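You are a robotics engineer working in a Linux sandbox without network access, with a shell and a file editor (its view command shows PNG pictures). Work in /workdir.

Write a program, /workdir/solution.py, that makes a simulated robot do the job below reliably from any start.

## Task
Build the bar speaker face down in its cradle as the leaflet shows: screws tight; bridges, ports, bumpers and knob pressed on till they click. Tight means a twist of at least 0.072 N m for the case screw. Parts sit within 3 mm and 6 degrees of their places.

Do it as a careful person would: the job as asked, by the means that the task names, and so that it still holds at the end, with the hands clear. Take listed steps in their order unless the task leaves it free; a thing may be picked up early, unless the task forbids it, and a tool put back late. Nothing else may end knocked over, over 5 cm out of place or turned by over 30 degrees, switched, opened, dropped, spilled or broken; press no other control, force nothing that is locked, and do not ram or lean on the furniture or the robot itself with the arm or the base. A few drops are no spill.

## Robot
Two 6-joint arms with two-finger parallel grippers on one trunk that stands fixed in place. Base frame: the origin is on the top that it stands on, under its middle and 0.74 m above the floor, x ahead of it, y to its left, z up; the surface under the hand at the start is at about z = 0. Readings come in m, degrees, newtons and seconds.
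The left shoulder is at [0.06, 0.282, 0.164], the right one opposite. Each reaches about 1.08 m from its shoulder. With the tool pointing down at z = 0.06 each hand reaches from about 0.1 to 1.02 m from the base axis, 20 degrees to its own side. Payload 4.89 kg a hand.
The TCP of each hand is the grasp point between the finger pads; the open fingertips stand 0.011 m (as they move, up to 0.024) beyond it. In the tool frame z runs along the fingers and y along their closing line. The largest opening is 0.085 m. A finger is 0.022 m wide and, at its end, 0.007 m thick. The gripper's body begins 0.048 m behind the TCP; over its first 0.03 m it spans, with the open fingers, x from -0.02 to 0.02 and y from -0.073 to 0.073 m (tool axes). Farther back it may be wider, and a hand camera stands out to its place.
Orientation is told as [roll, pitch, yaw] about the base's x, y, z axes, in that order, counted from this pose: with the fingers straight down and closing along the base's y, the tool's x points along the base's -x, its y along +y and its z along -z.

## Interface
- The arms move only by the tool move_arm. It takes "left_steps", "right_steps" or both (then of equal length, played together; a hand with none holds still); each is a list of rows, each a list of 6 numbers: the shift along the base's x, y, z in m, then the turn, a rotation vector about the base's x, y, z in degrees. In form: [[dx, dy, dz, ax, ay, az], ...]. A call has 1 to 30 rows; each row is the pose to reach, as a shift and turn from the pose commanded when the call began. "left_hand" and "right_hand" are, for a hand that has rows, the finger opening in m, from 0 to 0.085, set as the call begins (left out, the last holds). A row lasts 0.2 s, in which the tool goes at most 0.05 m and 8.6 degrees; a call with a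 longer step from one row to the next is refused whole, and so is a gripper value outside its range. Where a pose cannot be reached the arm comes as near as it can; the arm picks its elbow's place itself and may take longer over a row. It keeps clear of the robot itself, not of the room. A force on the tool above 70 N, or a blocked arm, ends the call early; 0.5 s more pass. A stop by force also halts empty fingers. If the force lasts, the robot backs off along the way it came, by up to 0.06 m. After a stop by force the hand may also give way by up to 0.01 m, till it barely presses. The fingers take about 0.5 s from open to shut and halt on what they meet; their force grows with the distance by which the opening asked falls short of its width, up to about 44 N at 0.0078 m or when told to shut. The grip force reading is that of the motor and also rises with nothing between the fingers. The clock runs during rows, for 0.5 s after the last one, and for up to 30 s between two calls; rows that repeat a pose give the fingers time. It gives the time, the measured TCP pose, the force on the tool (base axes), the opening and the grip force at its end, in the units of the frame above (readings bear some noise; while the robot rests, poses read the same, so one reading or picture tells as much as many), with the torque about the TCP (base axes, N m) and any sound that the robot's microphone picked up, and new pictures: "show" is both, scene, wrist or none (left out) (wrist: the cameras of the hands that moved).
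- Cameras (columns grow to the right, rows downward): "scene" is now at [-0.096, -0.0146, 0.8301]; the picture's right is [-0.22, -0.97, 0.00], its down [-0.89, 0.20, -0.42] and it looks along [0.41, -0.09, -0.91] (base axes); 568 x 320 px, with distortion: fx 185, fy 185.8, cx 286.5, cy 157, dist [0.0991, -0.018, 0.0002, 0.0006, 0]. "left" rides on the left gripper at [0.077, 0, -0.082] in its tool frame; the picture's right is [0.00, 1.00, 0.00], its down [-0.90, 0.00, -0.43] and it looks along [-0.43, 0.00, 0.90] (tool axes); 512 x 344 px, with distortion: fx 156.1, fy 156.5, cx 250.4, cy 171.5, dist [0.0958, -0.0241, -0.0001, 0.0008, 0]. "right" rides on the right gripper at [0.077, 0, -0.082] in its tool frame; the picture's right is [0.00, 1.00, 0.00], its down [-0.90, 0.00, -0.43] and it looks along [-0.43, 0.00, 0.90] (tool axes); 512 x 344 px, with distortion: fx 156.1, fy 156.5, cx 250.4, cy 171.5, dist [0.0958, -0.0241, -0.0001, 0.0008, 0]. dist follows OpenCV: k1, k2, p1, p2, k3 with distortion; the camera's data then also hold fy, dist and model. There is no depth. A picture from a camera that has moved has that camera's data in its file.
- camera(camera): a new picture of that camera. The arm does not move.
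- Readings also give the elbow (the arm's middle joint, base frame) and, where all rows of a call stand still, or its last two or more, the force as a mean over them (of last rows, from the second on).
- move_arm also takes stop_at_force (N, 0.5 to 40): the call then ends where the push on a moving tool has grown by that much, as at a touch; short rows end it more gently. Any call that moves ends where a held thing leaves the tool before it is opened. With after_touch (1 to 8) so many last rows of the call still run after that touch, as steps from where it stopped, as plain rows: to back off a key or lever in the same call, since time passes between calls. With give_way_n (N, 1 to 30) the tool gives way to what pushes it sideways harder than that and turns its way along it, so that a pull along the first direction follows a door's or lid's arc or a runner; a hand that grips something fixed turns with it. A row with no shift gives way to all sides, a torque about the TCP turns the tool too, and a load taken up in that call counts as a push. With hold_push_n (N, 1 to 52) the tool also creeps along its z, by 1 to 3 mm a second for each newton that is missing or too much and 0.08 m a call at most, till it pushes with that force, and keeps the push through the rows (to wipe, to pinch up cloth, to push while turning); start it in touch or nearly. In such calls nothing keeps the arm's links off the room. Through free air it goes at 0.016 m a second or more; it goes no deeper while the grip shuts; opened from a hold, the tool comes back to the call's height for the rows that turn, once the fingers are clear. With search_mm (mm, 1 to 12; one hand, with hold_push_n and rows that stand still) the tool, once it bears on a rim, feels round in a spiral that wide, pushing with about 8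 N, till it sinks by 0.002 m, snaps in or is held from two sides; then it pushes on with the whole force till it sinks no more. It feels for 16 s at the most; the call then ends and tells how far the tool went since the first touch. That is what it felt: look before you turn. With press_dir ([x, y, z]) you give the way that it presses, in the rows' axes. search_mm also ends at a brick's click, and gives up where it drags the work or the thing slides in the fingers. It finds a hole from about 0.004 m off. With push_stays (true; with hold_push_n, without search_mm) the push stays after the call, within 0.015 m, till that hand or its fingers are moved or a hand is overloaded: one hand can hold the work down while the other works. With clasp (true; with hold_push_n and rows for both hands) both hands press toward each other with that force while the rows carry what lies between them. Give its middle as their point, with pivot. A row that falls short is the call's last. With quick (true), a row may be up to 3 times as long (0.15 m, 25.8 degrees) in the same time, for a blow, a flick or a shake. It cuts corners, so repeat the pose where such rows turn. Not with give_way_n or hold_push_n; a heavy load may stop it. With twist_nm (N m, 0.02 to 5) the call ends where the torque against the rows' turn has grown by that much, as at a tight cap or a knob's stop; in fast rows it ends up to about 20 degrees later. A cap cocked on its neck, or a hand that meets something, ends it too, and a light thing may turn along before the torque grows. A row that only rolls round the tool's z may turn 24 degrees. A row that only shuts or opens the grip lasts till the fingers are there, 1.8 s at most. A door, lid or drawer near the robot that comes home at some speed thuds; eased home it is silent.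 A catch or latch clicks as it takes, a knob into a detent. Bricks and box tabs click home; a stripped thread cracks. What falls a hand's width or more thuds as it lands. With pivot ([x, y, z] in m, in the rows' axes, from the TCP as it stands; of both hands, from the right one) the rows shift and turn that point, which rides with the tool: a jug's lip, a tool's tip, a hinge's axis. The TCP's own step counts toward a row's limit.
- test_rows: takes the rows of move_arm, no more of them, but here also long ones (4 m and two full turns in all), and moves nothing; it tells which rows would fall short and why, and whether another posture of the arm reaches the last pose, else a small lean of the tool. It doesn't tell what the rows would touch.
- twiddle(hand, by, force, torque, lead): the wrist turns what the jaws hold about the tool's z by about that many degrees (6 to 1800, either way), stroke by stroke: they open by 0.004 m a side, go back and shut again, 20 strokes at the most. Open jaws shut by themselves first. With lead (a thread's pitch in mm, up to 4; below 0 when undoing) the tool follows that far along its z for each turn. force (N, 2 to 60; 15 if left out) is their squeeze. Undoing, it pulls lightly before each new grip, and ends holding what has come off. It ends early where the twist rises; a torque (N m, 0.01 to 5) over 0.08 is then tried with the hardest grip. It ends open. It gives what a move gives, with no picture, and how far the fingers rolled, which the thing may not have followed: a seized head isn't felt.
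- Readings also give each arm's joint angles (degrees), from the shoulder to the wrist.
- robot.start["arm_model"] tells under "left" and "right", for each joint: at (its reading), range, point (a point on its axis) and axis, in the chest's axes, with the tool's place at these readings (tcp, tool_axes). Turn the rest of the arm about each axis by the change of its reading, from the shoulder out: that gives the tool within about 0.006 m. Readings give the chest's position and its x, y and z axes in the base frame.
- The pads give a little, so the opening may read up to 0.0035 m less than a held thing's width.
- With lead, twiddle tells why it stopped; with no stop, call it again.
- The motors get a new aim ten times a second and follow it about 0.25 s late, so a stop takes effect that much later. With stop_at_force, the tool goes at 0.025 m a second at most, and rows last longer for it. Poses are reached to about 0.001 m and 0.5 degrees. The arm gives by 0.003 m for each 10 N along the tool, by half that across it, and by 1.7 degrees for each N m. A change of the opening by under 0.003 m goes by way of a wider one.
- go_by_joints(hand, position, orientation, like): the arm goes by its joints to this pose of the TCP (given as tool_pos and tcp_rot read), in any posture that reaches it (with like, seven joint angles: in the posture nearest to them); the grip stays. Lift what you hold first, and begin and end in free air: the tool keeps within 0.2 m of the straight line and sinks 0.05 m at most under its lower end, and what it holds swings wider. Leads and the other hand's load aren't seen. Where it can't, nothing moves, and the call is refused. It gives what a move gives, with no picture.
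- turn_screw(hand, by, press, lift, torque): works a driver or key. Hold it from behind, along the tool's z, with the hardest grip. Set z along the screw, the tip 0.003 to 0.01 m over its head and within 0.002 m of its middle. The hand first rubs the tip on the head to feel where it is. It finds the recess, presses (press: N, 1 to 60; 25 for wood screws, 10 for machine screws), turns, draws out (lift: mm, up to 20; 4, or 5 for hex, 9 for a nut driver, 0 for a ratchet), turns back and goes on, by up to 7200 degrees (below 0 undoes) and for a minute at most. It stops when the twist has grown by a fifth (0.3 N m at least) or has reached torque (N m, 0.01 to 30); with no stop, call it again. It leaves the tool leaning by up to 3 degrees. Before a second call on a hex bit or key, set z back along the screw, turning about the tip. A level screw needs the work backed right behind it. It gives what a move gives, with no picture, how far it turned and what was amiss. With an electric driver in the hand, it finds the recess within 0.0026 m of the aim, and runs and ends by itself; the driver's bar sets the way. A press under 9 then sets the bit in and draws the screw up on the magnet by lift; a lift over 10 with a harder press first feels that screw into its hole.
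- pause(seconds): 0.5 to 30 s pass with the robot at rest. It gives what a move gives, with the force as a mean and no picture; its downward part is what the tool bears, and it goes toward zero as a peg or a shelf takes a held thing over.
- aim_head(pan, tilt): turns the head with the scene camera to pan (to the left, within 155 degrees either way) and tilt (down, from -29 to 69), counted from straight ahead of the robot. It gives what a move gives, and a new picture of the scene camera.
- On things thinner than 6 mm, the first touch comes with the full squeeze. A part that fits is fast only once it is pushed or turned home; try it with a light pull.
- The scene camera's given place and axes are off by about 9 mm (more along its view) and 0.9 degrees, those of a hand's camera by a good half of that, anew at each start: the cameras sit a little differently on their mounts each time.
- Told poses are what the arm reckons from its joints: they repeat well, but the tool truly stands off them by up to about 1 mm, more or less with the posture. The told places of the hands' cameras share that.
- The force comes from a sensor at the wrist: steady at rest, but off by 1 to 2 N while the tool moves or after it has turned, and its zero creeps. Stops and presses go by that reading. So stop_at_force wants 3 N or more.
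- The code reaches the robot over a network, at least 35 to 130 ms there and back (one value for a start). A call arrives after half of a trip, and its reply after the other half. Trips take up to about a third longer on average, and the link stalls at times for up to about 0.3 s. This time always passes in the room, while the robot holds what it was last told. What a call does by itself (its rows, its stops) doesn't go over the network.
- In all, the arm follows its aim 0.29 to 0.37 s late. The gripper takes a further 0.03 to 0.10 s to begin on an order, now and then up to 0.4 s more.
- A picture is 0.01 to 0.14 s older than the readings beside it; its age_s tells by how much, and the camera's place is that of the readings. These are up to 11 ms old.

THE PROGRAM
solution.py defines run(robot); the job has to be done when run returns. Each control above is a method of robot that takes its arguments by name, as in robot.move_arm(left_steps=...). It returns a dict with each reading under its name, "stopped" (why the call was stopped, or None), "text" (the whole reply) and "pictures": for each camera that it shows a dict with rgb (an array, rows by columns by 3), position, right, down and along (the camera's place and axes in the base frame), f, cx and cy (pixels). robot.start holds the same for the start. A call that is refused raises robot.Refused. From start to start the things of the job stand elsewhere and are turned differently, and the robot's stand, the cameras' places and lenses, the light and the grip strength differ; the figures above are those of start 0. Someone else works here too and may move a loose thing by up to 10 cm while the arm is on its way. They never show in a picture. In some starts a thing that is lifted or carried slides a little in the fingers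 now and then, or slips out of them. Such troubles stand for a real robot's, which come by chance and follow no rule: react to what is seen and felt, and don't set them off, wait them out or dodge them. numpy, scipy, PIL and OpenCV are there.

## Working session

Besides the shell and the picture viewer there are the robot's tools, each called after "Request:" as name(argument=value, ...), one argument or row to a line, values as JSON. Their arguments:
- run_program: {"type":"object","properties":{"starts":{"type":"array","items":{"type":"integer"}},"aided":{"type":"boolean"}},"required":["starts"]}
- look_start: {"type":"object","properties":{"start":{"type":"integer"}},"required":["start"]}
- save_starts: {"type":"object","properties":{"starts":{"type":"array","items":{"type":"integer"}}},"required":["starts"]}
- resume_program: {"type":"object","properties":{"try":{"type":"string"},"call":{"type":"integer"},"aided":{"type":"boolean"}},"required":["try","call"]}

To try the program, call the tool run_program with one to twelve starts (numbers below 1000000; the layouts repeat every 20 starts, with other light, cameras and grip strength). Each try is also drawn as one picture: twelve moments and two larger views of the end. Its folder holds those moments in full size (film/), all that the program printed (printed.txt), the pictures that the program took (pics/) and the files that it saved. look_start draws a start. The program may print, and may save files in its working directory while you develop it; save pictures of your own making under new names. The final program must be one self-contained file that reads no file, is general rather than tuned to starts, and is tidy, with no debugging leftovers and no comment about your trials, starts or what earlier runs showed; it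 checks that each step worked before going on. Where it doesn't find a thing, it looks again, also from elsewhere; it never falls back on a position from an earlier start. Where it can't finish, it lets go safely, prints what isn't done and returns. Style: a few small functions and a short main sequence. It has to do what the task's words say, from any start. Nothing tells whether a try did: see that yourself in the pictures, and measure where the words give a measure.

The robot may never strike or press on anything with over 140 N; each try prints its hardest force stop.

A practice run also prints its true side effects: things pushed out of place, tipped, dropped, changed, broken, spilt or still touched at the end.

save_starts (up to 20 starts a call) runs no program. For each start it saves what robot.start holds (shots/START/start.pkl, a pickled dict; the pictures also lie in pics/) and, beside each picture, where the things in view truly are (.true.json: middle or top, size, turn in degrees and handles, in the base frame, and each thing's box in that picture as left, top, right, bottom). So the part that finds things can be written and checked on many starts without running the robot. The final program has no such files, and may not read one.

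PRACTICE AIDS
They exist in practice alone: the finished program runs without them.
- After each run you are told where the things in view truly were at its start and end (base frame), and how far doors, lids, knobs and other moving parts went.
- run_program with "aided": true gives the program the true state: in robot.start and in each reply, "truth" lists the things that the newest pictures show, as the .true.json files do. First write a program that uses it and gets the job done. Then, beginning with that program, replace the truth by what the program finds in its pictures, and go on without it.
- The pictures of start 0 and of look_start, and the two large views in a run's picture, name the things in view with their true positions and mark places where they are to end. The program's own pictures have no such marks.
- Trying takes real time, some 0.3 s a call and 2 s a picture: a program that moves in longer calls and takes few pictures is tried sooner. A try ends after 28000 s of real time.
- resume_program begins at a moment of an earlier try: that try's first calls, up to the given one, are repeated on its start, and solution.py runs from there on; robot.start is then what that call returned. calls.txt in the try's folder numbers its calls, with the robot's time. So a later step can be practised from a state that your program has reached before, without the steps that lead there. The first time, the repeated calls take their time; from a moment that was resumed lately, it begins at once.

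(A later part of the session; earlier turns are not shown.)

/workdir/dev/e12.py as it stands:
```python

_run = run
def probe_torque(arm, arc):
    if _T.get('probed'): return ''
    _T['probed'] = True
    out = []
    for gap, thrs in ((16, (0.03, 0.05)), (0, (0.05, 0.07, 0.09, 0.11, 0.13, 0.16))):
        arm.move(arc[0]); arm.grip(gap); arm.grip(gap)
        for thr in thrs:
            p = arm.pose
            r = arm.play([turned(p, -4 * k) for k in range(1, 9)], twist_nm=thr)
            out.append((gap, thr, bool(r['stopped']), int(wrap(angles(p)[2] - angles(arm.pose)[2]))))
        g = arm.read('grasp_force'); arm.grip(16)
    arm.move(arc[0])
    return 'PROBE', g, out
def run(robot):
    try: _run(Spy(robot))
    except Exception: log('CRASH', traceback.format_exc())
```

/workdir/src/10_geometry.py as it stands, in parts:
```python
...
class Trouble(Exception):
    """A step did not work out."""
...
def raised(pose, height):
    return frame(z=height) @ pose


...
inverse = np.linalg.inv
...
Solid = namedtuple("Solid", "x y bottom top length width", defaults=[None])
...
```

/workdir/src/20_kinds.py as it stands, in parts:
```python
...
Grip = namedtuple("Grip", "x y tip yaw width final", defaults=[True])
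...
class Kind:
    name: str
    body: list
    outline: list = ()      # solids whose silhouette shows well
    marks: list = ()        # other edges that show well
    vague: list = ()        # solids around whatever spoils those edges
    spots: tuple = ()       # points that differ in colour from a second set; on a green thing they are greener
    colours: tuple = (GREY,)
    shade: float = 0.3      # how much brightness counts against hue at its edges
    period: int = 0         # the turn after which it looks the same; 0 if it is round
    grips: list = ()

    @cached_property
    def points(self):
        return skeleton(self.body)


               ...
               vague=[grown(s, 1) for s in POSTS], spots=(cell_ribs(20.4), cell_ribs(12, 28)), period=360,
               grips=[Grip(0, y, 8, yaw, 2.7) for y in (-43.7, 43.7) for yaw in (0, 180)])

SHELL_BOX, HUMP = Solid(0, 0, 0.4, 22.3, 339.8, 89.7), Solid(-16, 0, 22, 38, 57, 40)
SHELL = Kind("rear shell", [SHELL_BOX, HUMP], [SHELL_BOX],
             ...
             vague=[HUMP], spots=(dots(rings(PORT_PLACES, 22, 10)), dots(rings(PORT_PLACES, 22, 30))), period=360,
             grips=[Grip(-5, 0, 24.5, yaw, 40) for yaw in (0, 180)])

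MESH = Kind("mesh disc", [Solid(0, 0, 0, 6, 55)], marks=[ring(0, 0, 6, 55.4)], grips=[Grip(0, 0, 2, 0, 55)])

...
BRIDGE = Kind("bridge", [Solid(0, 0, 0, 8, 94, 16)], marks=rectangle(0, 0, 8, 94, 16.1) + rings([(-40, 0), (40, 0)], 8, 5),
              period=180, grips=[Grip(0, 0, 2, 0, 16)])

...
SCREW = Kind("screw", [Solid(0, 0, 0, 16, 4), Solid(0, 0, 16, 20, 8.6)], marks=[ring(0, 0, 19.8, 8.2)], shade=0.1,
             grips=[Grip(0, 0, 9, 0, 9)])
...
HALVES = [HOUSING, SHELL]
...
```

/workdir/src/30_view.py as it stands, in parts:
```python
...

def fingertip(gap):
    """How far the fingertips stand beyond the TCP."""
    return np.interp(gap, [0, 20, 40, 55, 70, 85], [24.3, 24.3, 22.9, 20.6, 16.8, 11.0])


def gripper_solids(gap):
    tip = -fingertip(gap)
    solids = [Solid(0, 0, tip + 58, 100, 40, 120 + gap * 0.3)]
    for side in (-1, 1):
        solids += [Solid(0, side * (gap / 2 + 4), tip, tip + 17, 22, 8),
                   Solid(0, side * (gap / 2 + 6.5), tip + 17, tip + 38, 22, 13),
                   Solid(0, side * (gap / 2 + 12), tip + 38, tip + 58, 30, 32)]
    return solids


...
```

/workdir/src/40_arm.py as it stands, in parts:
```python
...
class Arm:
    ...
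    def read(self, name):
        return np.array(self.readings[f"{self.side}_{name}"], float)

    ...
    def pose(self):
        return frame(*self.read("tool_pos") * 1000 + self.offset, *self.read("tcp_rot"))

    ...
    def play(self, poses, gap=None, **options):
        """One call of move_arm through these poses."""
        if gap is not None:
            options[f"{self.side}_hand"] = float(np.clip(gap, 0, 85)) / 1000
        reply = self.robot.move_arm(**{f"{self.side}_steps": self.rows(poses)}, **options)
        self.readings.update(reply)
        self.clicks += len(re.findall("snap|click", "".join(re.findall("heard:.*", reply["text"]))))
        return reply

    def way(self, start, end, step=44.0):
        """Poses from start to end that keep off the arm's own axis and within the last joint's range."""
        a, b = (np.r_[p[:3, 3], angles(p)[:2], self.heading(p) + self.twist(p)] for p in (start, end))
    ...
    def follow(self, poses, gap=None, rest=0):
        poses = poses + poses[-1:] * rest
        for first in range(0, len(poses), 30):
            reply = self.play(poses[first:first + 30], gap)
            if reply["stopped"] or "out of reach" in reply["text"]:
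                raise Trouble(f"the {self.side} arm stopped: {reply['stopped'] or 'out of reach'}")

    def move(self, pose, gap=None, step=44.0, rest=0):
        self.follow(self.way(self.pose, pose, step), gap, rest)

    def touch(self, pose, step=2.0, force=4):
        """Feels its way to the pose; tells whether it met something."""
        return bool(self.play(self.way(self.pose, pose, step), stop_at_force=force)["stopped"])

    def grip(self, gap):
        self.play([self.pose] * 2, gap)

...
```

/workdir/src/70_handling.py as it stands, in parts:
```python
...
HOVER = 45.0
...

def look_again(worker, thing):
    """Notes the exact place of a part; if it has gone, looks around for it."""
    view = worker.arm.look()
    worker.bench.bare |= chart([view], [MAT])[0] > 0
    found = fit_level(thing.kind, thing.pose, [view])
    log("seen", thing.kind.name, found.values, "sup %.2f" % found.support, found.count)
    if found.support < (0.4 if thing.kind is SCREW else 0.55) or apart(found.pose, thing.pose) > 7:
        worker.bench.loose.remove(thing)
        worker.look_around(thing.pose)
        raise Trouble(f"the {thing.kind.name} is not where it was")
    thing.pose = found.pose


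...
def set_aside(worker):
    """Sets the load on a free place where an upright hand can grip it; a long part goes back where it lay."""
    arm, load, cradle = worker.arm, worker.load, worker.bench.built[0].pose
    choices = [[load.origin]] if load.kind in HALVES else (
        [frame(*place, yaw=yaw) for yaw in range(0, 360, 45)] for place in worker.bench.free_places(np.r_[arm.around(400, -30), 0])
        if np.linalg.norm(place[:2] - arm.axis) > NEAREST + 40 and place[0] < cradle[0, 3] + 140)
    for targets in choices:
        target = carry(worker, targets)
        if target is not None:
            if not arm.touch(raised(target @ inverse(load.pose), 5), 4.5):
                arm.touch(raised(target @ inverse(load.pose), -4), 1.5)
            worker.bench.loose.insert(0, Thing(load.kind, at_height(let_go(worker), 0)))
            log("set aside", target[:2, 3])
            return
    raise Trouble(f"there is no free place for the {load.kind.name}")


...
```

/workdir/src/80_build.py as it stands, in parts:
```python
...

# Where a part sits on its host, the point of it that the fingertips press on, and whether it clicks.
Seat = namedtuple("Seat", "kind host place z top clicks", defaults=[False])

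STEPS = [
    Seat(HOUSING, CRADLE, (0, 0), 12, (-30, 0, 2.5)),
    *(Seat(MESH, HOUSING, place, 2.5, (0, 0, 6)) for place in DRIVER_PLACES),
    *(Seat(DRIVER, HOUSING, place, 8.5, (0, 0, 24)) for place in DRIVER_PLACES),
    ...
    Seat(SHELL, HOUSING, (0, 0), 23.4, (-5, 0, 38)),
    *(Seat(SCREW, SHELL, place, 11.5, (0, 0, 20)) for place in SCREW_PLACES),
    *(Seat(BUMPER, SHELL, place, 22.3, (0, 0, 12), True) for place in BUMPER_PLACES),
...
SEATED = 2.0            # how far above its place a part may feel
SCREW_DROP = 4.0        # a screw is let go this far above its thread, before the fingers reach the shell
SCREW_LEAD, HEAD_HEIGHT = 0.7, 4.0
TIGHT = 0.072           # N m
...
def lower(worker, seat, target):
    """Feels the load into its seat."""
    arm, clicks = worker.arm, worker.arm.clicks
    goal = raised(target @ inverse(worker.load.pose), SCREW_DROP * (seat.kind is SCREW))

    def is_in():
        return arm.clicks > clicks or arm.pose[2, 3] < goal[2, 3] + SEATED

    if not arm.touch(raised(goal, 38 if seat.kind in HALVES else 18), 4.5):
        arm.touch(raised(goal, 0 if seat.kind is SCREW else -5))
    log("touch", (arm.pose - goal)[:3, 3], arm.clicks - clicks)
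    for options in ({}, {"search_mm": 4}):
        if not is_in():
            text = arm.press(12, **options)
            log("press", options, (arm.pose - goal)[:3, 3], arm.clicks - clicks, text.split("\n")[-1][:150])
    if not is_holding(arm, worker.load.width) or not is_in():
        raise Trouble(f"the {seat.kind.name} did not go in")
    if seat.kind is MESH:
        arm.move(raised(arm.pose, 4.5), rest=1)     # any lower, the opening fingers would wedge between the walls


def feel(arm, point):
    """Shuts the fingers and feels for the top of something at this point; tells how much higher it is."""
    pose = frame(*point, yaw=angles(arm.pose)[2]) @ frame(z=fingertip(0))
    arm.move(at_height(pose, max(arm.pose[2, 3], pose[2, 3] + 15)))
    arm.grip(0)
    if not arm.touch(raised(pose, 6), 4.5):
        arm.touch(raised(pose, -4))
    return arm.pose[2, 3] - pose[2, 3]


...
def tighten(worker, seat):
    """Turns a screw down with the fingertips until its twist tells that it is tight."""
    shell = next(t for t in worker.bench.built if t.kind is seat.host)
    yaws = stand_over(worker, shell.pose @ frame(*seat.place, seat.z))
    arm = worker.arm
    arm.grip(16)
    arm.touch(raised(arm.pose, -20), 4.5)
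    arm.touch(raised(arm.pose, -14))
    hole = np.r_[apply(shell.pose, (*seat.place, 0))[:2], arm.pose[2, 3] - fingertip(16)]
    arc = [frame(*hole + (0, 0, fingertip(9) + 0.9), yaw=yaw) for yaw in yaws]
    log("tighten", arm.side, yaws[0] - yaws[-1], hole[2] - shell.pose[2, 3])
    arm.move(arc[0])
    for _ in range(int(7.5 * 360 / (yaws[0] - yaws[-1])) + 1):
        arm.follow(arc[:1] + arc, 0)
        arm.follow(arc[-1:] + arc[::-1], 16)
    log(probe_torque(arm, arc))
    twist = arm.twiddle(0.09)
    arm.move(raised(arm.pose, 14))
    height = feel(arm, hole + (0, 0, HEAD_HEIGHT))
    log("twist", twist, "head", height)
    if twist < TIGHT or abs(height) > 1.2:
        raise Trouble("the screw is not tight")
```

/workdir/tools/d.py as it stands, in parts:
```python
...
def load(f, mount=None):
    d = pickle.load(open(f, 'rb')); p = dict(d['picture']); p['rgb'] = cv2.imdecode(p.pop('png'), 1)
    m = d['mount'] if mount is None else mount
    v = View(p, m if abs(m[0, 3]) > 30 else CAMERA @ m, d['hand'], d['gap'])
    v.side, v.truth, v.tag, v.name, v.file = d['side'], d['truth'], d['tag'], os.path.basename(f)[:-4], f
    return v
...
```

```bash
cd /workdir && cat dev/hook.py tools/lg.sh tools/cl.sh tools/sv.py tools/tr.py tools/d.py; nproc; free -g
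```

```text
# ======================= development only =======================
import pickle, builtins, time, traceback, sys
_T = dict(n=0, calls=0, t=0.0, truth=[], tag='')
def log(*a):
    with open('log.txt', 'a') as f: builtins.print('[%d %.0fs]' % (_T['calls'], _T['t']), *[round(float(x), 2) if isinstance(x, float) else x for x in a], file=f)
np.set_printoptions(precision=2, suppress=True, linewidth=200, legacy='1.25')
class Spy:
    def __init__(s, robot):
        s._r = robot; s.start = robot.start; s.Refused = robot.Refused
        s.last = dict(robot.start)
    def __getattr__(s, name):
        f = getattr(s._r, name)
        def call(**kw):
            r = f(**kw)
            _T['calls'] += 1; _T['t'] = r.get('t', _T['t'])
            if name == 'camera' and r.get('truth'): _T['truth'] = r['truth']
            if name == 'camera': _T['pic'] = r['pictures'][kw['camera']]
            side = 'left' if ('left_steps' in kw or kw.get('hand') == 'left' or kw.get('camera') == 'left') else 'right'
            if name == 'pause': side = _T.get('side', side)
            _T['side'] = side
            o = 'left' if side == 'right' else 'right'
            txt = '|'.join(l for l in r['text'].split('\n') if not l.startswith((o + '_', 'chest', 'head', 't:', side + '_elbow', side + '_joint', side + ' joints', o + ' joints')))
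            for a, b in [(side + '_', ''), ('tool_pos: ', ''), ('tcp_rot: ', ''), ('wrist_force: ', 'F'), ('moment: ', 'M'), ('finger_gap: ', 'gap'), ('grasp_force: ', 'G'), (', ', ','), ("the force on the tool changed by as much as was asked; the commanded pose now lies on the row's line,as far along as the tool got", 'TOUCH')]: txt = txt.replace(a, b)
            fr = sys._getframe(1); names = []
            while fr and len(names) < 5: names.append(fr.f_code.co_name); fr = fr.f_back
            names = [n for n in names if n not in ('play', 'follow', 'move', 'wrapped', '_look')][:2]
            with open('calls.log', 'a') as g:
                builtins.print(_T['calls'], '%.1f' % _T['t'], side[0], name.replace('move_arm', ''), '<'.join(names), {k.replace(side + '_', ''): (len(v) if k.endswith('steps') else (round(v, 4) if isinstance(v, float) else v)) for k, v in kw.items() if k != 'camera'} or '', txt, file=g)
            return r
        return call
_look0 = Arm.look
def _look(self):
    v = _look0(self)
    v.name = 'v%04d' % _T['calls']
    d = dict(_T['pic']); d['png'] = cv2.imencode('.png', d.pop('rgb'))[1]
    pickle.dump(dict(picture=d, mount=self.mount, hand=v.hand, gap=v.gap, side=self.side, truth=_T['truth'], tag=_T['tag'] or sys._getframe(1).f_code.co_name), open(v.name + '.pkl', 'wb'))
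    return v
Arm.look = _look
#!/bin/bash
# lg.sh run start [from_call to_call] [grep -v pattern]
awk -v a=${3:-0} -v b=${4:-99999} '{n=substr($1,2)+0; if(n>=a&&n<=b)print}' /workdir/runs/$1_start$2/log.txt | grep -v "calibrated\|^\[.*\] \[(\|${5:-zzzz}" | sed 's/array//g; s/  */ /g; s/\[ /[/g; s/ \]/]/g; s/ ,/,/g; s/, / /g; s/(\[/[/g; s/\])/]/g' | cut -c1-220
#!/bin/bash
awk -v a=$3 -v b=$4 '{n=$1+0; if(n>=a&&n<=b)print}' /workdir/runs/$1_start$2/calls.log | grep -v " camera " | cut -c1-${5:-420}
"""sv.py run start first last [cols scale]: montage of saved views"""
from d import *
run, s = sys.argv[1:3]
fs = sorted(glob.glob('/workdir/runs/%s_start%s/v*.pkl' % (run, s)))
if ',' in sys.argv[3]: fs = [f for f in fs if str(int(f[-8:-4])) in sys.argv[3].split(',')]
else: fs = [f for f in fs if int(sys.argv[3]) <= int(f[-8:-4]) <= int(sys.argv[4])]
vs = [load(f) for f in fs]
mont([v.rgb for v in vs], int(sys.argv[5]) if len(sys.argv) > 5 else 3, 'a', [v.name + ' ' + v.tag for v in vs], float(sys.argv[6]) if len(sys.argv) > 6 else 1, 0.7)
"""tr.py run start name first last: how the truth of things changes over the saved views"""
from d import *
run, s, name = sys.argv[1:4]; a, b = (int(x) for x in sys.argv[4:6]); zmin = float(sys.argv[6]) if len(sys.argv) > 6 else -1
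seen = set()
for f in sorted(glob.glob('/workdir/runs/%s_start%s/v*.pkl' % (run, s))):
    n = int(f[-8:-4])
    if a <= n <= b:
        d = pickle.load(open(f, 'rb'))
        for t in d['truth']:
            key = (t['name'], tuple(t['centre']), t['yaw'], t['tilt'], tuple(t['foot_top_z']))
            if re.search(name, t['name']) and key not in seen and t['centre'][2] > zmin:
                seen.add(key); print(n, d['tag'], t['name'], (np.array(t['centre']) * 1000).astype(int), t['yaw'], t['tilt'], t['foot_top_z'], 'in hand', apply(inverse(d['hand']), np.array(t['centre']) * 1000).round(1))
"""offline helpers: load the library from src and saved views"""
import sys, glob, pickle, os, re, time
import numpy as np, cv2
np.set_printoptions(precision=2, suppress=True, linewidth=200)
def lib(pattern='[1-9]*'):
    for f in sorted(glob.glob('/workdir/src/%s.py' % pattern)):
        exec(compile(open(f).read(), f, 'exec'), globals())
log = lambda *a: None
lib()
def load(f, mount=None):
    d = pickle.load(open(f, 'rb')); p = dict(d['picture']); p['rgb'] = cv2.imdecode(p.pop('png'), 1)
    m = d['mount'] if mount is None else mount
    v = View(p, m if abs(m[0, 3]) > 30 else CAMERA @ m, d['hand'], d['gap'])
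    v.side, v.truth, v.tag, v.name, v.file = d['side'], d['truth'], d['tag'], os.path.basename(f)[:-4], f
    return v
def views(run, tag='', side=None):
    vs = [load(f) for f in sorted(glob.glob('/workdir/runs/%s/v*.pkl' % run))]
    return [v for v in vs if re.search(tag, v.tag) and side in (None, v.side)]
def mont(ims, cols, out, names=None, scale=1, gam=1):
    ims = [np.clip(i, 0, 255).astype(np.uint8) for i in ims]
    ims = [np.dstack([i]*3) if i.ndim == 2 else i for i in ims]
    if scale != 1: ims = [cv2.resize(i, None, fx=scale, fy=scale, interpolation=cv2.INTER_CUBIC if scale > 1 else cv2.INTER_AREA) for i in ims]
    H = max(i.shape[0] for i in ims); W = max(i.shape[1] for i in ims)
    ims = [np.pad((255*(i/255.)**gam).astype(np.uint8), ((0, H-i.shape[0]), (0, W-i.shape[1]), (0, 0))) for i in ims]
    if names is not None:
        for i, n in zip(ims, names): cv2.putText(i, str(n), (3, 12), 0, 0.4, (255, 255, 0), 1)
    while len(ims) % cols: ims.append(np.zeros_like(ims[0]))
    cv2.imwrite('/workdir/v/' + out + '.png', np.vstack([np.hstack(ims[i:i+cols]) for i in range(0, len(ims), cols)])[..., ::-1])
S8 = [0, 1, 2, 3, 4, 5, 6, 7, 9, 12, 14, 19]
def draw(v, items, scale=2, crop=None, others=(), gam=0.8):
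    """items: (shape, pose)"""
    im = cv2.resize((255*(np.clip(v.rgb, 0, 255)/255)**gam).astype(np.uint8), None, fx=scale, fy=scale, interpolation=cv2.INTER_CUBIC)
    for shape, pose in items:
        p, o = seen_edges(shape, pose, v, others)
        for u in (v.project(apply(pose, p)) + 0.5) * scale - 0.5:
            cv2.circle(im, tuple((u*16).round().astype(int)), 12, (255, 0, 0), -1, cv2.LINE_AA, 4)
    if crop is not None:
        c, r = crop; u = ((v.project(np.array(c, float))) * scale).round().astype(int); r = int(r * scale)
        u = np.clip(u, 0, [im.shape[1], im.shape[0]])
        im = np.pad(im, ((r, r), (r, r), (0, 0)))[u[1]:u[1]+2*r, u[0]:u[0]+2*r]
    return np.ascontiguousarray(im[::-1, ::-1])
S10 = [0, 1, 22, 3, 4, 5, 6, 7, 8, 9]
def cviews(s, tag='', side=None):
    cal = pickle.load(open('/workdir/dev/cal10.pkl', 'rb'))
    return [load(v.file, cal[s, v.side][0]) for v in views('010_start%d' % s, tag, side)]
def oldview(name, run='004_start0'):
    p = pickle.load(open('/workdir/runs/%s/%s.pkl' % (run, name), 'rb'))
    cal = pickle.load(open('/workdir/dev/cal10.pkl', 'rb'))
    v = View(p, cal[0, p['cam']][0], np.eye(4), 85)
    ref = views('010_start0', 'first', p['cam'])[0]
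    v.hand = v.told @ inverse(ref.told) @ ref.hand; v.name = name
    return v
def truths(s): return pickle.load(open('/workdir/runs/010_start%d/things.pk' % s, 'rb'))

def mock(run):
    """a Worker with the bench of that run's first survey"""
    class R: start = {}
    w = Worker(R); vs = views(run); n = int(re.search(r'\[(\d+) \d+s\] =====', open('/workdir/runs/%s/log.txt' % run).read()).group(1))
    vs = [v for v in vs if int(v.name[1:]) <= n]
    mounts = {v.side: inverse(v.hand) @ v.pose for v in vs}
    for v in vs: v.pose = v.hand @ mounts[v.side]
    c = fit_level(CRADLE, find_cradle(vs[:1]), vs[:10], (12, 8, 5, 3, 1.5)).pose
    w.bench.built = [Thing(CRADLE, turned(c, 180 * (c[0, 1] < 0)))]
    vs = [v for v in vs if v.eye[2] > 240]
    w.bench.find_bounds(vs); w.bench.take_in(vs); w.arm = w.arms[1]; w.views = vs
    return w
2
               total        used        free      shared  buff/cache   available
Mem:               3           0           3           0           0           3
Swap:              0           0           0
```

```bash
cd /workdir && tools/lg.sh 014 2 0 330 | head -50; tools/cl.sh 014 2 214 224 260; cd tools; python sv.py 014 2 216 223 3 1
```

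```text
[100 140s] ===== install front housing
[102 148s] hold front housing [382. -150.] left cost 4.7 [-0. -97.] True
[103 148s] seen front housing [-0.27 -0.17 0.01] sup 0.87 159
[105 149s] seen front housing [0.13 -0.51 0.12] sup 0.81 117
[109 156s] gripped 2.9 36.2
[110 156s] in hand ([0.2 1.3 -1.3 0.5 0.4] 0.98 51)
[113 159s] at seat ([-0. 0.9 -1.3 0.2 0.1] 0.86 50) 2.9 -90.0
[115 165s] touch [-0.08 -0.46 0.] 0
[121 175s] top -0.1 0
[122 176s] ===== install mesh disc
[124 179s] hold mesh disc [105. 64.] left cost 7.2 [-0. -121.] True
[125 179s] seen mesh disc [-0.19 0.27 -0.] sup 0.67 48
[127 180s] seen mesh disc [-0.21 -0.2 -0.01] sup 0.79 48
[131 187s] gripped 54.7 39.7
[132 187s] in hand ([0.2 0.1 -0.6 2.6 -0.] 0.85 35)
[135 190s] at seat ([-0.4 0. 0.3 3.2 -0.] 0.82 33) 54.7 -90.0
[135 190s] host [-1.51 0.35 -0.23] 0.89 55
[137 195s] touch [0.18 -0.24 0.] 0
[144 206s] pressed 15 5.4
[144 206s] top 5.4 0
[145 206s] TROUBLE the mesh disc does not sit in its place
[145 206s] ===== install mesh disc
[148 211s] hold mesh disc [238. -18.] left cost 3.3 [-0. -45.] True
[149 211s] seen mesh disc [0.12 3.92 -0.] sup 0.52 48
[155 216s] TROUBLE the mesh disc is not where it was
[155 216s] ===== install mesh disc
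[216 243s] hold mesh disc [90. 297.] right cost 28.1 [-18. 94.] False
[217 243s] seen mesh disc [0.07 -0.54 0.01] sup 0.48 48
[223 249s] TROUBLE the mesh disc is not where it was
[223 249s] ===== install mesh disc
[224 250s] survey for mesh disc right
[254 274s] survey for mesh disc left
214 229.6 r test_rows can_follow<travel {'steps': 26} right hand would fall short: row 21,22,23,24,25,26 (row 21: the arm would meet the other arm; short by 0.052 m and 0.0 degrees; another posture of the arm reaches the last pose)
215 229.6 r test_rows can_follow<travel {'steps': 23} every row is in reach
216 243.3 r  travel<<genexpr> {'steps': 21, 'hand': 0.085} [0.0914,0.2779,0.125]|[-0.3,-17.9,94.3]|F[-2.2,-0.2,1.1]|mean force: [-2.1,0.19,1.36]|M[-0.07,-0.33,-0.14]|gap0.0851|G0.1
218 243.3 r test_rows can_follow<travel {'steps': 6} every row is in reach
219 245.8 r  travel<look_from {'steps': 7, 'hand': 0.085} [-0.0264,0.2246,0.1579]|[0.4,0.0,97.8]|F[-2.8,-1.1,1.7]|mean force: [-3.01,-1.37,1.82]|M[0.12,-0.4,-0.05]|gap0.0851|G0.0
221 245.8 r test_rows can_follow<travel {'steps': 8} every row is in reach
222 248.6 r  travel<look_from {'steps': 9, 'hand': 0.085} [0.1998,0.2156,0.1582]|[0.0,0.1,77.4]|F[-3.0,-0.6,1.8]|mean force: [-2.44,-0.75,1.53]|M[0.04,-0.43,-0.04]|gap0.0851|G0.1
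224 249.9 r  rise<recover {'steps': 1} [0.1996,0.2156,0.1581]|[0.0,0.1,77.4]|F[-2.9,-0.6,1.5]|mean force: [-2.89,-0.65,1.66]|M[0.04,-0.43,-0.04]|gap0.0851|G0.1
```

View /workdir/v/a.png

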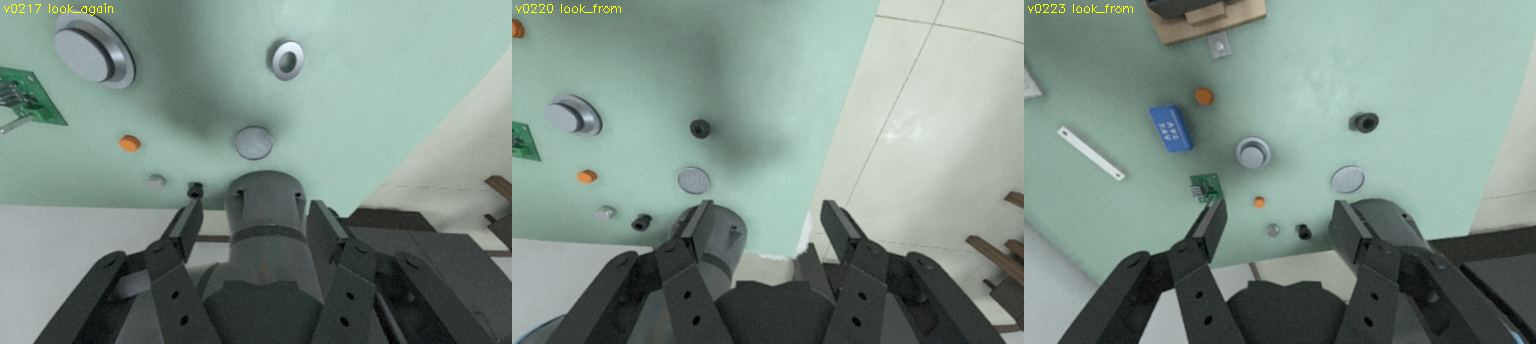

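```bash
cd /workdir && tools/cl.sh 014 2 156 213 330 | sed 's/test_rows can_follow<travel//; s/would fall short//' | awk '{$2=""; print}' | sed 's/row [0-9,]* (/(/' | cut -c1-190 | awk 'NR%3==1'
```

```text
156  l rise<recover {'steps': 1} [0.3005,0.0381,0.1546]|[0.0,2.7,-58.4]|F[-0.1,0.1,-2.2]|mean force: [-0.1,0.01,-2.24]|M[0.01,0.01,-0.01]|gap0.0851|G0.0
159  l use<approach {'steps': 15} [-0.0173,0.8638,0.2994]|[0.0,0.0,100.0]|F[4.7,-3.3,-12.6]|M[0.54,0.74,-0.09]|gap0.0851|G0.0
162  r {'steps': 19} right hand : (row 17: the arm would meet the other arm; short by 0.057 m and 0.0 degrees; no clear posture reaches the last pose from here; it does with the tool turned 
165  r {'steps': 20} right hand : (row 18: the arm would meet the other arm; short by 0.057 m and 0.0 degrees; no clear posture reaches the last pose from here; it does with the tool turned 
168  r {'steps': 29} right hand : (row 21: the arm would meet the other arm; short by 0.04 m and 4.0 degrees; no clear posture reaches the last pose from here; it does with the tool turned b
171  r {'steps': 19} right hand : (row 17: the arm would meet the other arm; short by 0.057 m and 0.0 degrees; no clear posture reaches the last pose from here; it does with the tool turned 
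174  r {'steps': 20} right hand : (row 18: the arm would meet the other arm; short by 0.057 m and 0.0 degrees; no clear posture reaches the last pose from here; it does with the tool turned 
177  r {'steps': 29} right hand : (row 21: the arm would meet the other arm; short by 0.04 m and 4.0 degrees; no clear posture reaches the last pose from here; it does with the tool turned b
180  r {'steps': 21} right hand : (row 19: the arm would meet the other arm; short by 0.057 m and 0.0 degrees; no clear posture reaches the last pose from here; it does with the tool turned 
183  r {'steps': 22} right hand : (row 20: the arm would meet the other arm; short by 0.057 m and 0.0 degrees; no clear posture reaches the last pose from here; it does with the tool turned 
186  r {'steps': 29} right hand : (row 21: the arm would meet the other arm; short by 0.04 m and 6.0 degrees; no clear posture reaches the last pose from here; it does with the tool turned b
189  r {'steps': 21} right hand : (row 19: the arm would meet the other arm; short by 0.057 m and 0.0 degrees; no clear posture reaches the last pose from here; it does with the tool turned 
192  r {'steps': 22} right hand : (row 20: the arm would meet the other arm; short by 0.057 m and 0.0 degrees; no clear posture reaches the last pose from here; it does with the tool turned 
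195  r {'steps': 29} right hand : (row 21: the arm would meet the other arm; short by 0.04 m and 6.0 degrees; no clear posture reaches the last pose from here; it does with the tool turned b
198  r {'steps': 23} right hand : (row 21: the arm would meet the other arm; short by 0.022 m and 0.0 degrees; another posture of the arm reaches the last pose)
201  r {'steps': 24} right hand : (row 22: the arm would meet the other arm; short by 0.022 m and 0.0 degrees; another posture of the arm reaches the last pose)
204  r {'steps': 29} right hand : (row 21: the arm would meet the other arm; short by 0.038 m and 7.0 degrees; another posture of the arm reaches the last pose)
207  r {'steps': 23} right hand : (row 21: the arm would meet the other arm; short by 0.022 m and 0.0 degrees; another posture of the arm reaches the last pose)
210  r {'steps': 24} right hand : (row 22: the arm would meet the other arm; short by 0.022 m and 0.0 degrees; another posture of the arm reaches the last pose)
213  r {'steps': 29} right hand : (row 21: the arm would meet the other arm; short by 0.038 m and 7.0 degrees; another posture of the arm reaches the last pose)
```

```bash
cd /workdir && cat runs/01[1-6]_*/calls.log | grep -o "|[a-zA-Z][^|]*" | grep -v "^|F\[\|^|M\[\|^|gap\|^|G[0-9-]\|^|mean" | sed 's/[0-9.-]\+/N/g' | sort | uniq -c | sort -rn | cut -c1-330 | head -30; ls runs | tail -30 | tr '\n' ' '; du -sh runs
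```

```text
    280 |hardest press of base,trunk or arm so far: N N
    247 |stops so far: N,the hardest at N N
     93 |stopped in row N (left hand): TOUCH
     60 |stops so far: N
     36 |stopped in row N (right hand): TOUCH
     17 |the left tool went since the first touch: [N,N,N]
     14 |stopped in row N (left hand): it sank and bears again,or is held from two sides; the commanded pose is now the measured one
      9 |the right upper arm leant on something,up to N N
      7 |heard: snap
      6 |stopped in row N (right hand): the held thing left the tool; the commanded pose is now the measured one
      6 |left hand out of reach,approached as far as the arm can: row N (row N: the arm would meet the robot's body; short by N m and N degrees)
      5 |strokes: N
      5 |stopped in row N (right hand): the force on the tool passed its limit at N N (the readings are from after the stop); the commanded pose is now the measured one
      5 |stopped in row N (left hand): the held thing left the tool; the commanded pose is now the measured one
      5 |fingers rolled: N
      4 |heard: thud
      2 |the right tool went since the first touch: [N,N,N]
      2 |stopped: the twist at the wrist rose to the torque asked for
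      2 |stopped in row N (right hand): the arm was blocked (upper arm on something outside); the commanded pose is now the measured one
      1 |stopped: it turns too hard,or the strokes slip,at about N N m
010_start6 010_start7 010_start8 010_start9 011_start0 011_start1 011_start2 011_start3 011_start4 011_start5 011_start6 011_start7 012_start0 012_start1 012_start2 012_start5 012_start6 012_start7 013_start1 013_start2 013_start4 013_start5 014_start0 014_start13 014_start2 014_start5 014_start6 014_start7 015_start13 016_start7 1.6G	runs
```

```bash
cd /workdir && cat > /tmp/ed.py <<'EOF'
import sys
def sub(path, old, new, count=1):
    p = '/workdir/src/' + path
    s = open(p).read()
    assert s.count(old) >= 1, (path, old)
    assert count != 1 or s.count(old) == 1, (path, old, s.count(old))
    open(p, 'w').write(s.replace(old, new))
EOF
cp /tmp/ed.py tools/ed.py; cd tools; cat > /tmp/p.py <<'EOF'
from ed import sub
sub('30_view.py', '''        solids += [Solid(0, side * (gap / 2 + 4), tip, tip + 17, 22, 8),
                   Solid(0, side * (gap / 2 + 6.5), tip + 17, tip + 38, 22, 13),
                   Solid(0, side * (gap / 2 + 12), tip + 38, tip + 58, 30, 32)]
''', '''        solids += [Solid(0, side * (gap + thick) / 2, tip + low, tip + high, 22, thick) for low, high, thick in FINGER]
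        solids += [Solid(0, side * (gap / 2 + 12), tip + 38, tip + 58, 30, 32)]
''')
sub('30_view.py', '''def fingertip(gap):''', '''FINGER = [(0, 6, 8), (6, 11, 11), (11, 38, 14.5)]       # its thickness between two heights above its tip


def fingertip(gap):''')
sub('20_kinds.py', 'grips=[Grip(0, 0, 2, 0, 55)])', 'grips=[Grip(0, 0, 1, 0, 55)], squeeze=5.5)')
sub('20_kinds.py', '''    grips: list = ()
''', '''    grips: list = ()
    squeeze: float = 7.0    # how much less than its width the fingers are told to open
''')
sub('20_kinds.py', 'for yaw in (0, 180)])\n\nSHELL_BOX', 'for yaw in (0, 180)], squeeze=9)\n\nSHELL_BOX')
sub('20_kinds.py', 'grips=[Grip(-5, 0, 24.5, yaw, 40) for yaw in (0, 180)])', 'grips=[Grip(-5, 0, 24.5, yaw, 40) for yaw in (0, 180)], squeeze=9)')
sub('20_kinds.py', 'period=180, grips=[Grip(0, 0, 2, 0, 16)])', 'period=180, grips=[Grip(0, 0, 1.2, 0, 16)])')
sub('40_arm.py', '''    def touch(self, pose, step=2.0, force=4):
        """Feels its way to the pose; tells whether it met something."""
        return bool(self.play(self.way(self.pose, pose, step), stop_at_force=force)["stopped"])
''', '''    def feel_down(self, pose, slowly):
        """Goes down to the pose or until it meets something, the last stretch slowly; tells how far above it ended."""
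        if self.pose[2, 3] > pose[2, 3] + slowly + 2:
            self.play(self.way(self.pose, raised(pose, slowly), 4.5), stop_at_force=6)
        self.play(self.way(self.pose, pose, 2.0)[:30], stop_at_force=4)
        return self.pose[2, 3] - pose[2, 3]
''')
sub('40_arm.py', '''reply["text"]))))
        return reply
''', '''reply["text"]))))
        if "left the tool" in (reply["stopped"] or ""):
            raise Trouble(f"a part slipped out of the {self.side} hand")
        return reply
''')
sub('70_handling.py', '''def look_again(worker, thing):''', '''def look_again(worker, thing, support):''')
sub('70_handling.py', '''found.support < (0.4 if thing.kind is SCREW else 0.55) or''', '''found.support < support or''')
sub('70_handling.py', '''    look_again(worker, thing)
    arm.move(raised(thing.pose @ reach, HOVER), rest=1)
    look_again(worker, thing)
    arm.grip(opening)
    if arm.touch(raised(thing.pose @ reach, 6), 4.5) or arm.touch(thing.pose @ reach, 3):
        if arm.pose[2, 3] > (thing.pose @ reach)[2, 3] + 2:
            raise Trouble(f"the fingers met something on the way to the {thing.kind.name}")
    arm.grip(width - 9)
''', '''    look_again(worker, thing, 0.3)
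    arm.move(raised(thing.pose @ reach, HOVER), rest=1)
    look_again(worker, thing, 0.4)
    arm.grip(opening)
    if arm.feel_down(thing.pose @ reach, 5) > 2.5:
        raise Trouble(f"the fingers met something on the way to the {thing.kind.name}")
    arm.grip(width - thing.kind.squeeze)
''')
sub('70_handling.py', '''            if not arm.touch(raised(target @ inverse(load.pose), 5), 4.5):
                arm.touch(raised(target @ inverse(load.pose), -4), 1.5)
''', '''            arm.feel_down(raised(target @ inverse(load.pose), -4), 10)
''')
sub('80_build.py', '''# Where a part sits on its host, the point of it that the fingertips press on, and whether it clicks.
Seat = namedtuple("Seat", "kind host place z top clicks", defaults=[False])
''', '''# Where a part sits on its host, the point of it that the fingertips press on, whether it clicks,
# and how far above its place it is let go because the fingers have no room to follow.
Seat = namedtuple("Seat", "kind host place z top clicks early", defaults=[False, 0])
''')
sub('80_build.py', 'place, 2.5, (0, 0, 6)) for', 'place, 2.5, (0, 0, 6), early=10) for')
sub('80_build.py', 'place, 11.5, (0, 0, 20)) for', 'place, 11.5, (0, 0, 20), early=4) for')
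sub('80_build.py', '''SCREW_DROP = 4.0        # a screw is let go this far above its thread, before the fingers reach the shell
''', '')
sub('80_build.py', 'SCREW_DROP * (seat.kind is SCREW))', 'seat.early)')
sub('80_build.py', '''    if not arm.touch(raised(goal, 38 if seat.kind in HALVES else 18), 4.5):
        arm.touch(raised(goal, 0 if seat.kind is SCREW else -5))
''', '''    arm.feel_down(raised(goal, 0 if seat.early else -5), 43 if seat.kind in HALVES else 22)
''')
sub('80_build.py', '''    if seat.kind is MESH:
        arm.move(raised(arm.pose, 4.5), rest=1)     # any lower, the opening fingers would wedge between the walls
''', '')
sub('80_build.py', '''    if not arm.touch(raised(pose, 6), 4.5):
        arm.touch(raised(pose, -4))
    return arm.pose[2, 3] - pose[2, 3]
''', '''    return arm.feel_down(raised(pose, -4), 10) - 4
''')
sub('80_build.py', '''    arm.touch(raised(arm.pose, -20), 4.5)
    arm.touch(raised(arm.pose, -14))
''', '''    arm.feel_down(raised(arm.pose, -34), 12)
''')
EOF
PYTHONPATH=. python /tmp/p.py && cd .. && grep -n "touch(" src/*; ./build.sh dev/e12.py
```

```text
1400 solution.py
```

Request:
run_program(
  starts=[0,2,5,6,7,13],
  aided=true,
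)

```text
start 0: the program ran to its end; ended at 338 s after 232 calls; force stops 0; side effects: none; picture: runs/017_start0/film.png
truly, at the start (base frame, m): front housing middle [0.426, -0.1, 0.022], turned -91.0 degrees; steel mesh disc middle [0.181, -0.08, 0.003], turned -77.0 degrees; bar driver middle [0.211, 0.206, 0.012], turned 142.0 degrees; steel mesh disc middle [0.036, 0.235, 0.003], turned 91.0 degrees; bar driver middle [0.12, 0.016, 0.012], turned 86.0 degrees; blue cell pack middle [0.461, 0.122, 0.01], turned -80.0 degrees; sound board middle [0.351, 0.448, 0.024], turned -8.0 degrees; rear shell middle [0.424, -0.383, 0.019], turned 0.0 degrees; driver bridge middle [0.288, 0.344, 0.004], turned 59.0 degrees; driver bridge middle [0.584, 0.211, 0.004], turned -16.0 degrees; bass port middle [0.161, 0.093, 0.011], turned 3.0 degrees; rubber bumper middle [0.505, 0.244, 0.006], turned 114.0 degrees; bass port middle [0.31, 0.165, 0.011], turned 58.0 degrees; rubber bumper middle [0.381, 0.138, 0.006], turned 153.0 degrees; ribbed knob middle [0.404, 0.338, 0.008], turned 106.0 degrees; leaflet middle [0.623, -0.089, 0.133], turned -88.0 degrees
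truly, at the end (base frame, m): front housing middle [0.291, -0.079, 0.034], turned -90.0 degrees; steel mesh disc middle [0.181, -0.08, 0.003], turned -77.0 degrees; bar driver middle [0.211, 0.206, 0.012], turned 142.0 degrees; steel mesh disc middle [0.291, 0.033, 0.018], turned 102.0 degrees; bar driver middle [0.12, 0.016, 0.012], turned 86.0 degrees; blue cell pack middle [0.461, 0.122, 0.01], turned -80.0 degrees; sound board middle [0.351, 0.448, 0.024], turned -8.0 degrees; rear shell middle [0.424, -0.383, 0.019], turned 0.0 degrees; driver bridge middle [0.288, 0.344, 0.004], turned 59.0 degrees; driver bridge middle [0.584, 0.211, 0.004], turned -16.0 degrees; case screw middle [0.132, -0.192, 0.01], turned 4.0 degrees; bass port middle [0.161, 0.093, 0.011], turned 3.0 degrees; bass port middle [0.31, 0.165, 0.011], turned 58.0 degrees; ribbed knob middle [0.404, 0.338, 0.008], turned 106.0 degrees; medium coil middle [0.28, -0.975, 0.011], turned -90.0 degrees
Stopped because the mesh disc is not where it was. Not done: mesh disc, mesh disc, driver, driver, bridge, bridge, sound board, cell pack, rear shell, screw, screw, screw, screw, bumper, bumper, port, port, knob.

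start 2: the program ran to its end; ended at 1231 s after 1064 calls; force stops 0; side effects: none; picture: runs/017_start2/film.png
truly, at the start (base frame, m): front housing middle [0.383, -0.15, 0.022], turned -97.0 degrees; steel mesh disc middle [0.106, 0.064, 0.003], turned -83.0 degrees; bar driver middle [0.086, -0.122, 0.012], turned 67.0 degrees; bar driver middle [0.239, 0.211, 0.012], turned -90.0 degrees; blue cell pack middle [0.342, 0.149, 0.01], turned -95.0 degrees; sound board middle [0.34, 0.259, 0.024], turned 174.0 degrees; rear shell middle [0.382, -0.446, 0.019], turned 180.0 degrees; driver bridge middle [0.629, 0.149, 0.004], turned -132.0 degrees; driver bridge middle [0.477, 0.161, 0.004], turned 110.0 degrees; bass port middle [0.183, 0.392, 0.011], turned -98.0 degrees; rubber bumper middle [0.255, 0.307, 0.006], turned 166.0 degrees; bass port middle [0.07, 0.2, 0.011], turned 37.0 degrees; rubber bumper middle [0.28, 0.118, 0.006], turned -142.0 degrees; ribbed knob middle [0.245, 0.38, 0.008], turned 32.0 degrees; leaflet middle [0.57, -0.141, 0.133], turned -93.0 degrees; cross screwdriver middle [0.343, -0.552, 0.015], turned 13.0 degrees
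truly, at the end (base frame, m): front housing middle [0.239, -0.131, 0.034], turned -90.0 degrees; steel mesh disc middle [0.239, -0.019, 0.018], turned -54.0 degrees; bar driver middle [0.086, -0.122, 0.012], turned 67.0 degrees; steel mesh disc middle [0.239, -0.019, 0.024], turned -153.0 degrees; bar driver middle [0.239, 0.211, 0.012], turned -90.0 degrees; blue cell pack middle [0.342, 0.149, 0.01], turned -95.0 degrees; sound board middle [0.34, 0.259, 0.024], turned 174.0 degrees; rear shell middle [0.382, -0.446, 0.019], turned 180.0 degrees; driver bridge middle [0.629, 0.149, 0.004], turned -132.0 degrees; driver bridge middle [0.477, 0.161, 0.004], turned 110.0 degrees; bass port middle [0.183, 0.392, 0.011], turned -98.0 degrees; rubber bumper middle [0.255, 0.307, 0.006], turned 166.0 degrees; bass port middle [0.07, 0.2, 0.011], turned 37.0 degrees; rubber bumper middle [0.28, 0.118, 0.006], turned -142.0 degrees; ribbed knob middle [0.245, 0.38, 0.008], turned 32.0 degrees; medium coil middle [0.23, -1.025, 0.011], turned -90.0 degrees
Stopped because no mesh disc was found. Not done: mesh disc, driver, driver, bridge, bridge, sound board, cell pack, rear shell, screw, screw, screw, screw, bumper, bumper, port, port, knob.

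start 5: the program ran to its end; ended at 1151 s after 1057 calls; force stops 0; side effects: none; picture: runs/017_start5/film.png
truly, at the start (base frame, m): front housing middle [0.439, -0.038, 0.022], turned -90.0 degrees; steel mesh disc middle [0.132, 0.24, 0.003], turned -69.0 degrees; bar driver middle [0.575, 0.345, 0.012], turned 106.0 degrees; steel mesh disc middle [0.235, 0.242, 0.003], turned 115.0 degrees; bar driver middle [0.386, 0.339, 0.012], turned -46.0 degrees; blue cell pack middle [0.096, 0.044, 0.01], turned 1.0 degrees; sound board middle [0.556, 0.481, 0.024], turned 80.0 degrees; rear shell middle [0.472, -0.305, 0.019], turned 0.0 degrees; driver bridge middle [0.393, 0.228, 0.004], turned 156.0 degrees; driver bridge middle [0.515, 0.263, 0.004], turned -90.0 degrees; case screw middle [0.508, -0.237, 0.01], turned -115.0 degrees; bass port middle [0.31, 0.428, 0.011], turned -130.0 degrees; rubber bumper middle [0.485, 0.412, 0.006], turned 154.0 degrees; ribbed knob middle [0.468, 0.333, 0.008], turned 39.0 degrees; leaflet middle [0.629, -0.03, 0.133], turned -90.0 degrees
truly, at the end (base frame, m): front housing middle [0.289, -0.03, 0.034], turned -90.0 degrees; steel mesh disc middle [0.288, 0.081, 0.018], turned -48.0 degrees; bar driver middle [0.575, 0.345, 0.012], turned 106.0 degrees; steel mesh disc middle [0.289, 0.082, 0.024], turned 144.0 degrees; bar driver middle [0.386, 0.339, 0.012], turned -46.0 degrees; blue cell pack middle [0.096, 0.044, 0.01], turned 1.0 degrees; sound board middle [0.556, 0.481, 0.024], turned 80.0 degrees; rear shell middle [0.472, -0.305, 0.019], turned 0.0 degrees; driver bridge middle [0.393, 0.228, 0.004], turned 156.0 degrees; driver bridge middle [0.515, 0.263, 0.004],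 turned -90.0 degrees; case screw middle [0.508, -0.237, 0.01], turned -115.0 degrees; bass port middle [0.31, 0.428, 0.011], turned -130.0 degrees; rubber bumper middle [0.22, 0.359, 0.006], turned -104.0 degrees; bass port middle [0.235, 0.415, 0.011], turned 45.0 degrees; rubber bumper middle [0.485, 0.412, 0.006], turned 154.0 degrees; ribbed knob middle [0.468, 0.333, 0.008], turned 39.0 degrees
Stopped because no mesh disc was found. Not done: mesh disc, driver, driver, bridge, bridge, sound board, cell pack, rear shell, screw, screw, screw, screw, bumper, bumper, port, port, knob.

start 6: the program ran to its end; ended at 1195 s after 1012 calls; force stops 0; side effects: none; picture: runs/017_start6/film.png
truly, at the start (base frame, m): front housing middle [0.416, -0.144, 0.022], turned -89.0 degrees; steel mesh disc middle [0.072, -0.101, 0.003], turned 101.0 degrees; bar driver middle [0.415, 0.197, 0.012], turned -11.0 degrees; steel mesh disc middle [0.544, 0.13, 0.003], turned -77.0 degrees; bar driver middle [0.211, 0.128, 0.012], turned -8.0 degrees; blue cell pack middle [0.518, 0.334, 0.01], turned 103.0 degrees; sound board middle [0.416, 0.377, 0.024], turned -28.0 degrees; rear shell middle [0.343, -0.433, 0.019], turned -5.0 degrees; driver bridge middle [0.111, 0.032, 0.004], turned 55.0 degrees; driver bridge middle [0.585, 0.213, 0.004], turned -162.0 degrees; case screw middle [0.274, -0.574, 0.01], turned -21.0 degrees; case screw middle [0.294, -0.351, 0.01], turned -43.0 degrees; bass port middle [0.297, 0.148, 0.011], turned 127.0 degrees; rubber bumper middle [0.331, 0.07, 0.006], turned 90.0 degrees; bass port middle [0.102, 0.243, 0.011], turned -86.0 degrees; rubber bumper middle [0.379, 0.299, 0.006], turned -77.0 degrees
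truly, at the end (base frame, m): front housing middle [0.24, -0.13, 0.034], turned -90.0 degrees; steel mesh disc middle [0.24, -0.019, 0.024], turned 103.0 degrees; bar driver middle [0.415, 0.197, 0.012], turned -11.0 degrees; steel mesh disc middle [0.24, -0.018, 0.018], turned -100.0 degrees; bar driver middle [0.211, 0.128, 0.012], turned -8.0 degrees; blue cell pack middle [0.518, 0.334, 0.01], turned 103.0 degrees; sound board middle [0.416, 0.377, 0.024], turned -28.0 degrees; rear shell middle [0.343, -0.433, 0.019], turned -5.0 degrees; driver bridge middle [0.111, 0.032, 0.004], turned 55.0 degrees; driver bridge middle [0.585, 0.213, 0.004], turned -162.0 degrees; case screw middle [0.294, -0.351, 0.01], turned -43.0 degrees; bass port middle [0.297, 0.148, 0.011], turned 127.0 degrees; rubber bumper middle [0.331, 0.07, 0.006], turned 90.0 degrees; bass port middle [0.102, 0.243, 0.011], turned -86.0 degrees; rubber bumper middle [0.379, 0.299, 0.006], turned -77.0 degrees; ribbed knob middle [0.382, 0.082, 0.008], turned 1.0 degrees
Stopped because no mesh disc was found. Not done: mesh disc, driver, driver, bridge, bridge, sound board, cell pack, rear shell, screw, screw, screw, screw, bumper, bumper, port, port, knob.

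start 7: the program ran to its end; ended at 1272 s after 1085 calls; force stops 0; side effects: none; picture: runs/017_start7/film.png
truly, at the start (base frame, m): front housing middle [0.45, 0.078, 0.022], turned -84.0 degrees; steel mesh disc middle [0.317, 0.401, 0.003], turned 162.0 degrees; bar driver middle [0.097, 0.162, 0.012], turned 17.0 degrees; steel mesh disc middle [0.295, 0.505, 0.003], turned -60.0 degrees; bar driver middle [0.219, 0.399, 0.012], turned -35.0 degrees; blue cell pack middle [0.459, 0.618, 0.01], turned 33.0 degrees; sound board middle [0.506, 0.528, 0.024], turned -113.0 degrees; rear shell middle [0.37, -0.17, 0.019], turned 0.0 degrees; driver bridge middle [0.455, 0.323, 0.004], turned -160.0 degrees; driver bridge middle [0.208, 0.654, 0.004], turned 139.0 degrees; case screw middle [0.342, -0.4, 0.01], turned 168.0 degrees; bass port middle [0.556, 0.387, 0.011], turned 27.0 degrees; rubber bumper middle [0.413, 0.396, 0.006], turned 42.0 degrees; bass port middle [0.372, 0.325, 0.011], turned 174.0 degrees; rubber bumper middle [0.209, 0.51, 0.006], turned -147.0 degrees; ribbed knob middle [0.558, 0.456, 0.008], turned -138.0 degrees
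truly, at the end (base frame, m): front housing middle [0.29, 0.121, 0.034], turned -90.0 degrees; steel mesh disc middle [0.289, 0.232, 0.018], turned 150.0 degrees; bar driver middle [0.097, 0.162, 0.012], turned 17.0 degrees; steel mesh disc middle [0.29, 0.233, 0.024], turned 164.0 degrees; bar driver middle [0.219, 0.399, 0.012], turned -35.0 degrees; blue cell pack middle [0.459, 0.618, 0.01], turned 33.0 degrees; sound board middle [0.506, 0.528, 0.024], turned -113.0 degrees; rear shell middle [0.37, -0.17, 0.019], turned 0.0 degrees; driver bridge middle [0.455, 0.323, 0.004], turned -160.0 degrees; driver bridge middle [0.208, 0.654, 0.004], turned 139.0 degrees; case screw middle [0.174, -0.111, 0.01], turned -1.0 degrees; case screw middle [0.307, -0.262, 0.01], turned 174.0 degrees; case screw middle [0.342, -0.4, 0.01], turned 168.0 degrees; bass port middle [0.556, 0.387, 0.011], turned 27.0 degrees; rubber bumper middle [0.413, 0.396, 0.006], turned 42.0 degrees; bass port middle [0.372, 0.325, 0.011], turned 174.0 degrees
Stopped because no mesh disc was found. Not done: mesh disc, driver, driver, bridge, bridge, sound board, cell pack, rear shell, screw, screw, screw, screw, bumper, bumper, port, port, knob.

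start 13: the program ran to its end; ended at 1174 s after 1057 calls; force stops 0; side effects: none; picture: runs/017_start13/film.png
truly, at the start (base frame, m): front housing middle [0.44, -0.03, 0.022], turned -90.0 degrees; steel mesh disc middle [0.378, 0.229, 0.003], turned 87.0 degrees; bar driver middle [0.273, 0.226, 0.012], turned -125.0 degrees; steel mesh disc middle [0.23, 0.479, 0.003], turned 24.0 degrees; bar driver middle [0.128, 0.276, 0.012], turned -100.0 degrees; blue cell pack middle [0.409, 0.446, 0.01], turned -28.0 degrees; sound board middle [0.387, 0.343, 0.024], turned 158.0 degrees; rear shell middle [0.439, -0.326, 0.019], turned 4.0 degrees; driver bridge middle [0.456, 0.247, 0.004], turned -96.0 degrees; driver bridge middle [0.635, 0.358, 0.004], turned -155.0 degrees; case screw middle [0.352, -0.532, 0.01], turned 173.0 degrees; case screw middle [0.218, -0.517, 0.01], turned 37.0 degrees; bass port middle [0.065, 0.087, 0.011], turned -43.0 degrees; rubber bumper middle [0.576, 0.229, 0.006], turned -107.0 degrees; bass port middle [0.253, 0.371, 0.011], turned 173.0 degrees; rubber bumper middle [0.543, 0.297, 0.006], turned 124.0 degrees
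truly, at the end (base frame, m): front housing middle [0.291, -0.03, 0.034], turned -90.0 degrees; steel mesh disc middle [0.291, 0.082, 0.018], turned 11.0 degrees; bar driver middle [0.273, 0.226, 0.012], turned -125.0 degrees; steel mesh disc middle [0.291, 0.081, 0.024], turned -61.0 degrees; bar driver middle [0.128, 0.276, 0.012], turned -100.0 degrees; blue cell pack middle [0.409, 0.446, 0.01], turned -28.0 degrees; sound board middle [0.387, 0.343, 0.024], turned 158.0 degrees; rear shell middle [0.439, -0.326, 0.019], turned 4.0 degrees; driver bridge middle [0.456, 0.247, 0.004], turned -96.0 degrees; driver bridge middle [0.635, 0.358, 0.004], turned -155.0 degrees; case screw middle [0.352, -0.532, 0.01], turned 173.0 degrees; case screw middle [0.39, -0.247, 0.01], turned 47.0 degrees; bass port middle [0.065, 0.087, 0.011], turned -43.0 degrees; rubber bumper middle [0.576, 0.229, 0.006], turned -107.0 degrees; bass port middle [0.253, 0.371, 0.011], turned 173.0 degrees; rubber bumper middle [0.543, 0.297, 0.006], turned 124.0 degrees
Stopped because no mesh disc was found. Not done: mesh disc, driver, driver, bridge, bridge, sound board, cell pack, rear shell, screw, screw, screw, screw, bumper, bumper, port, port, knob.
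```

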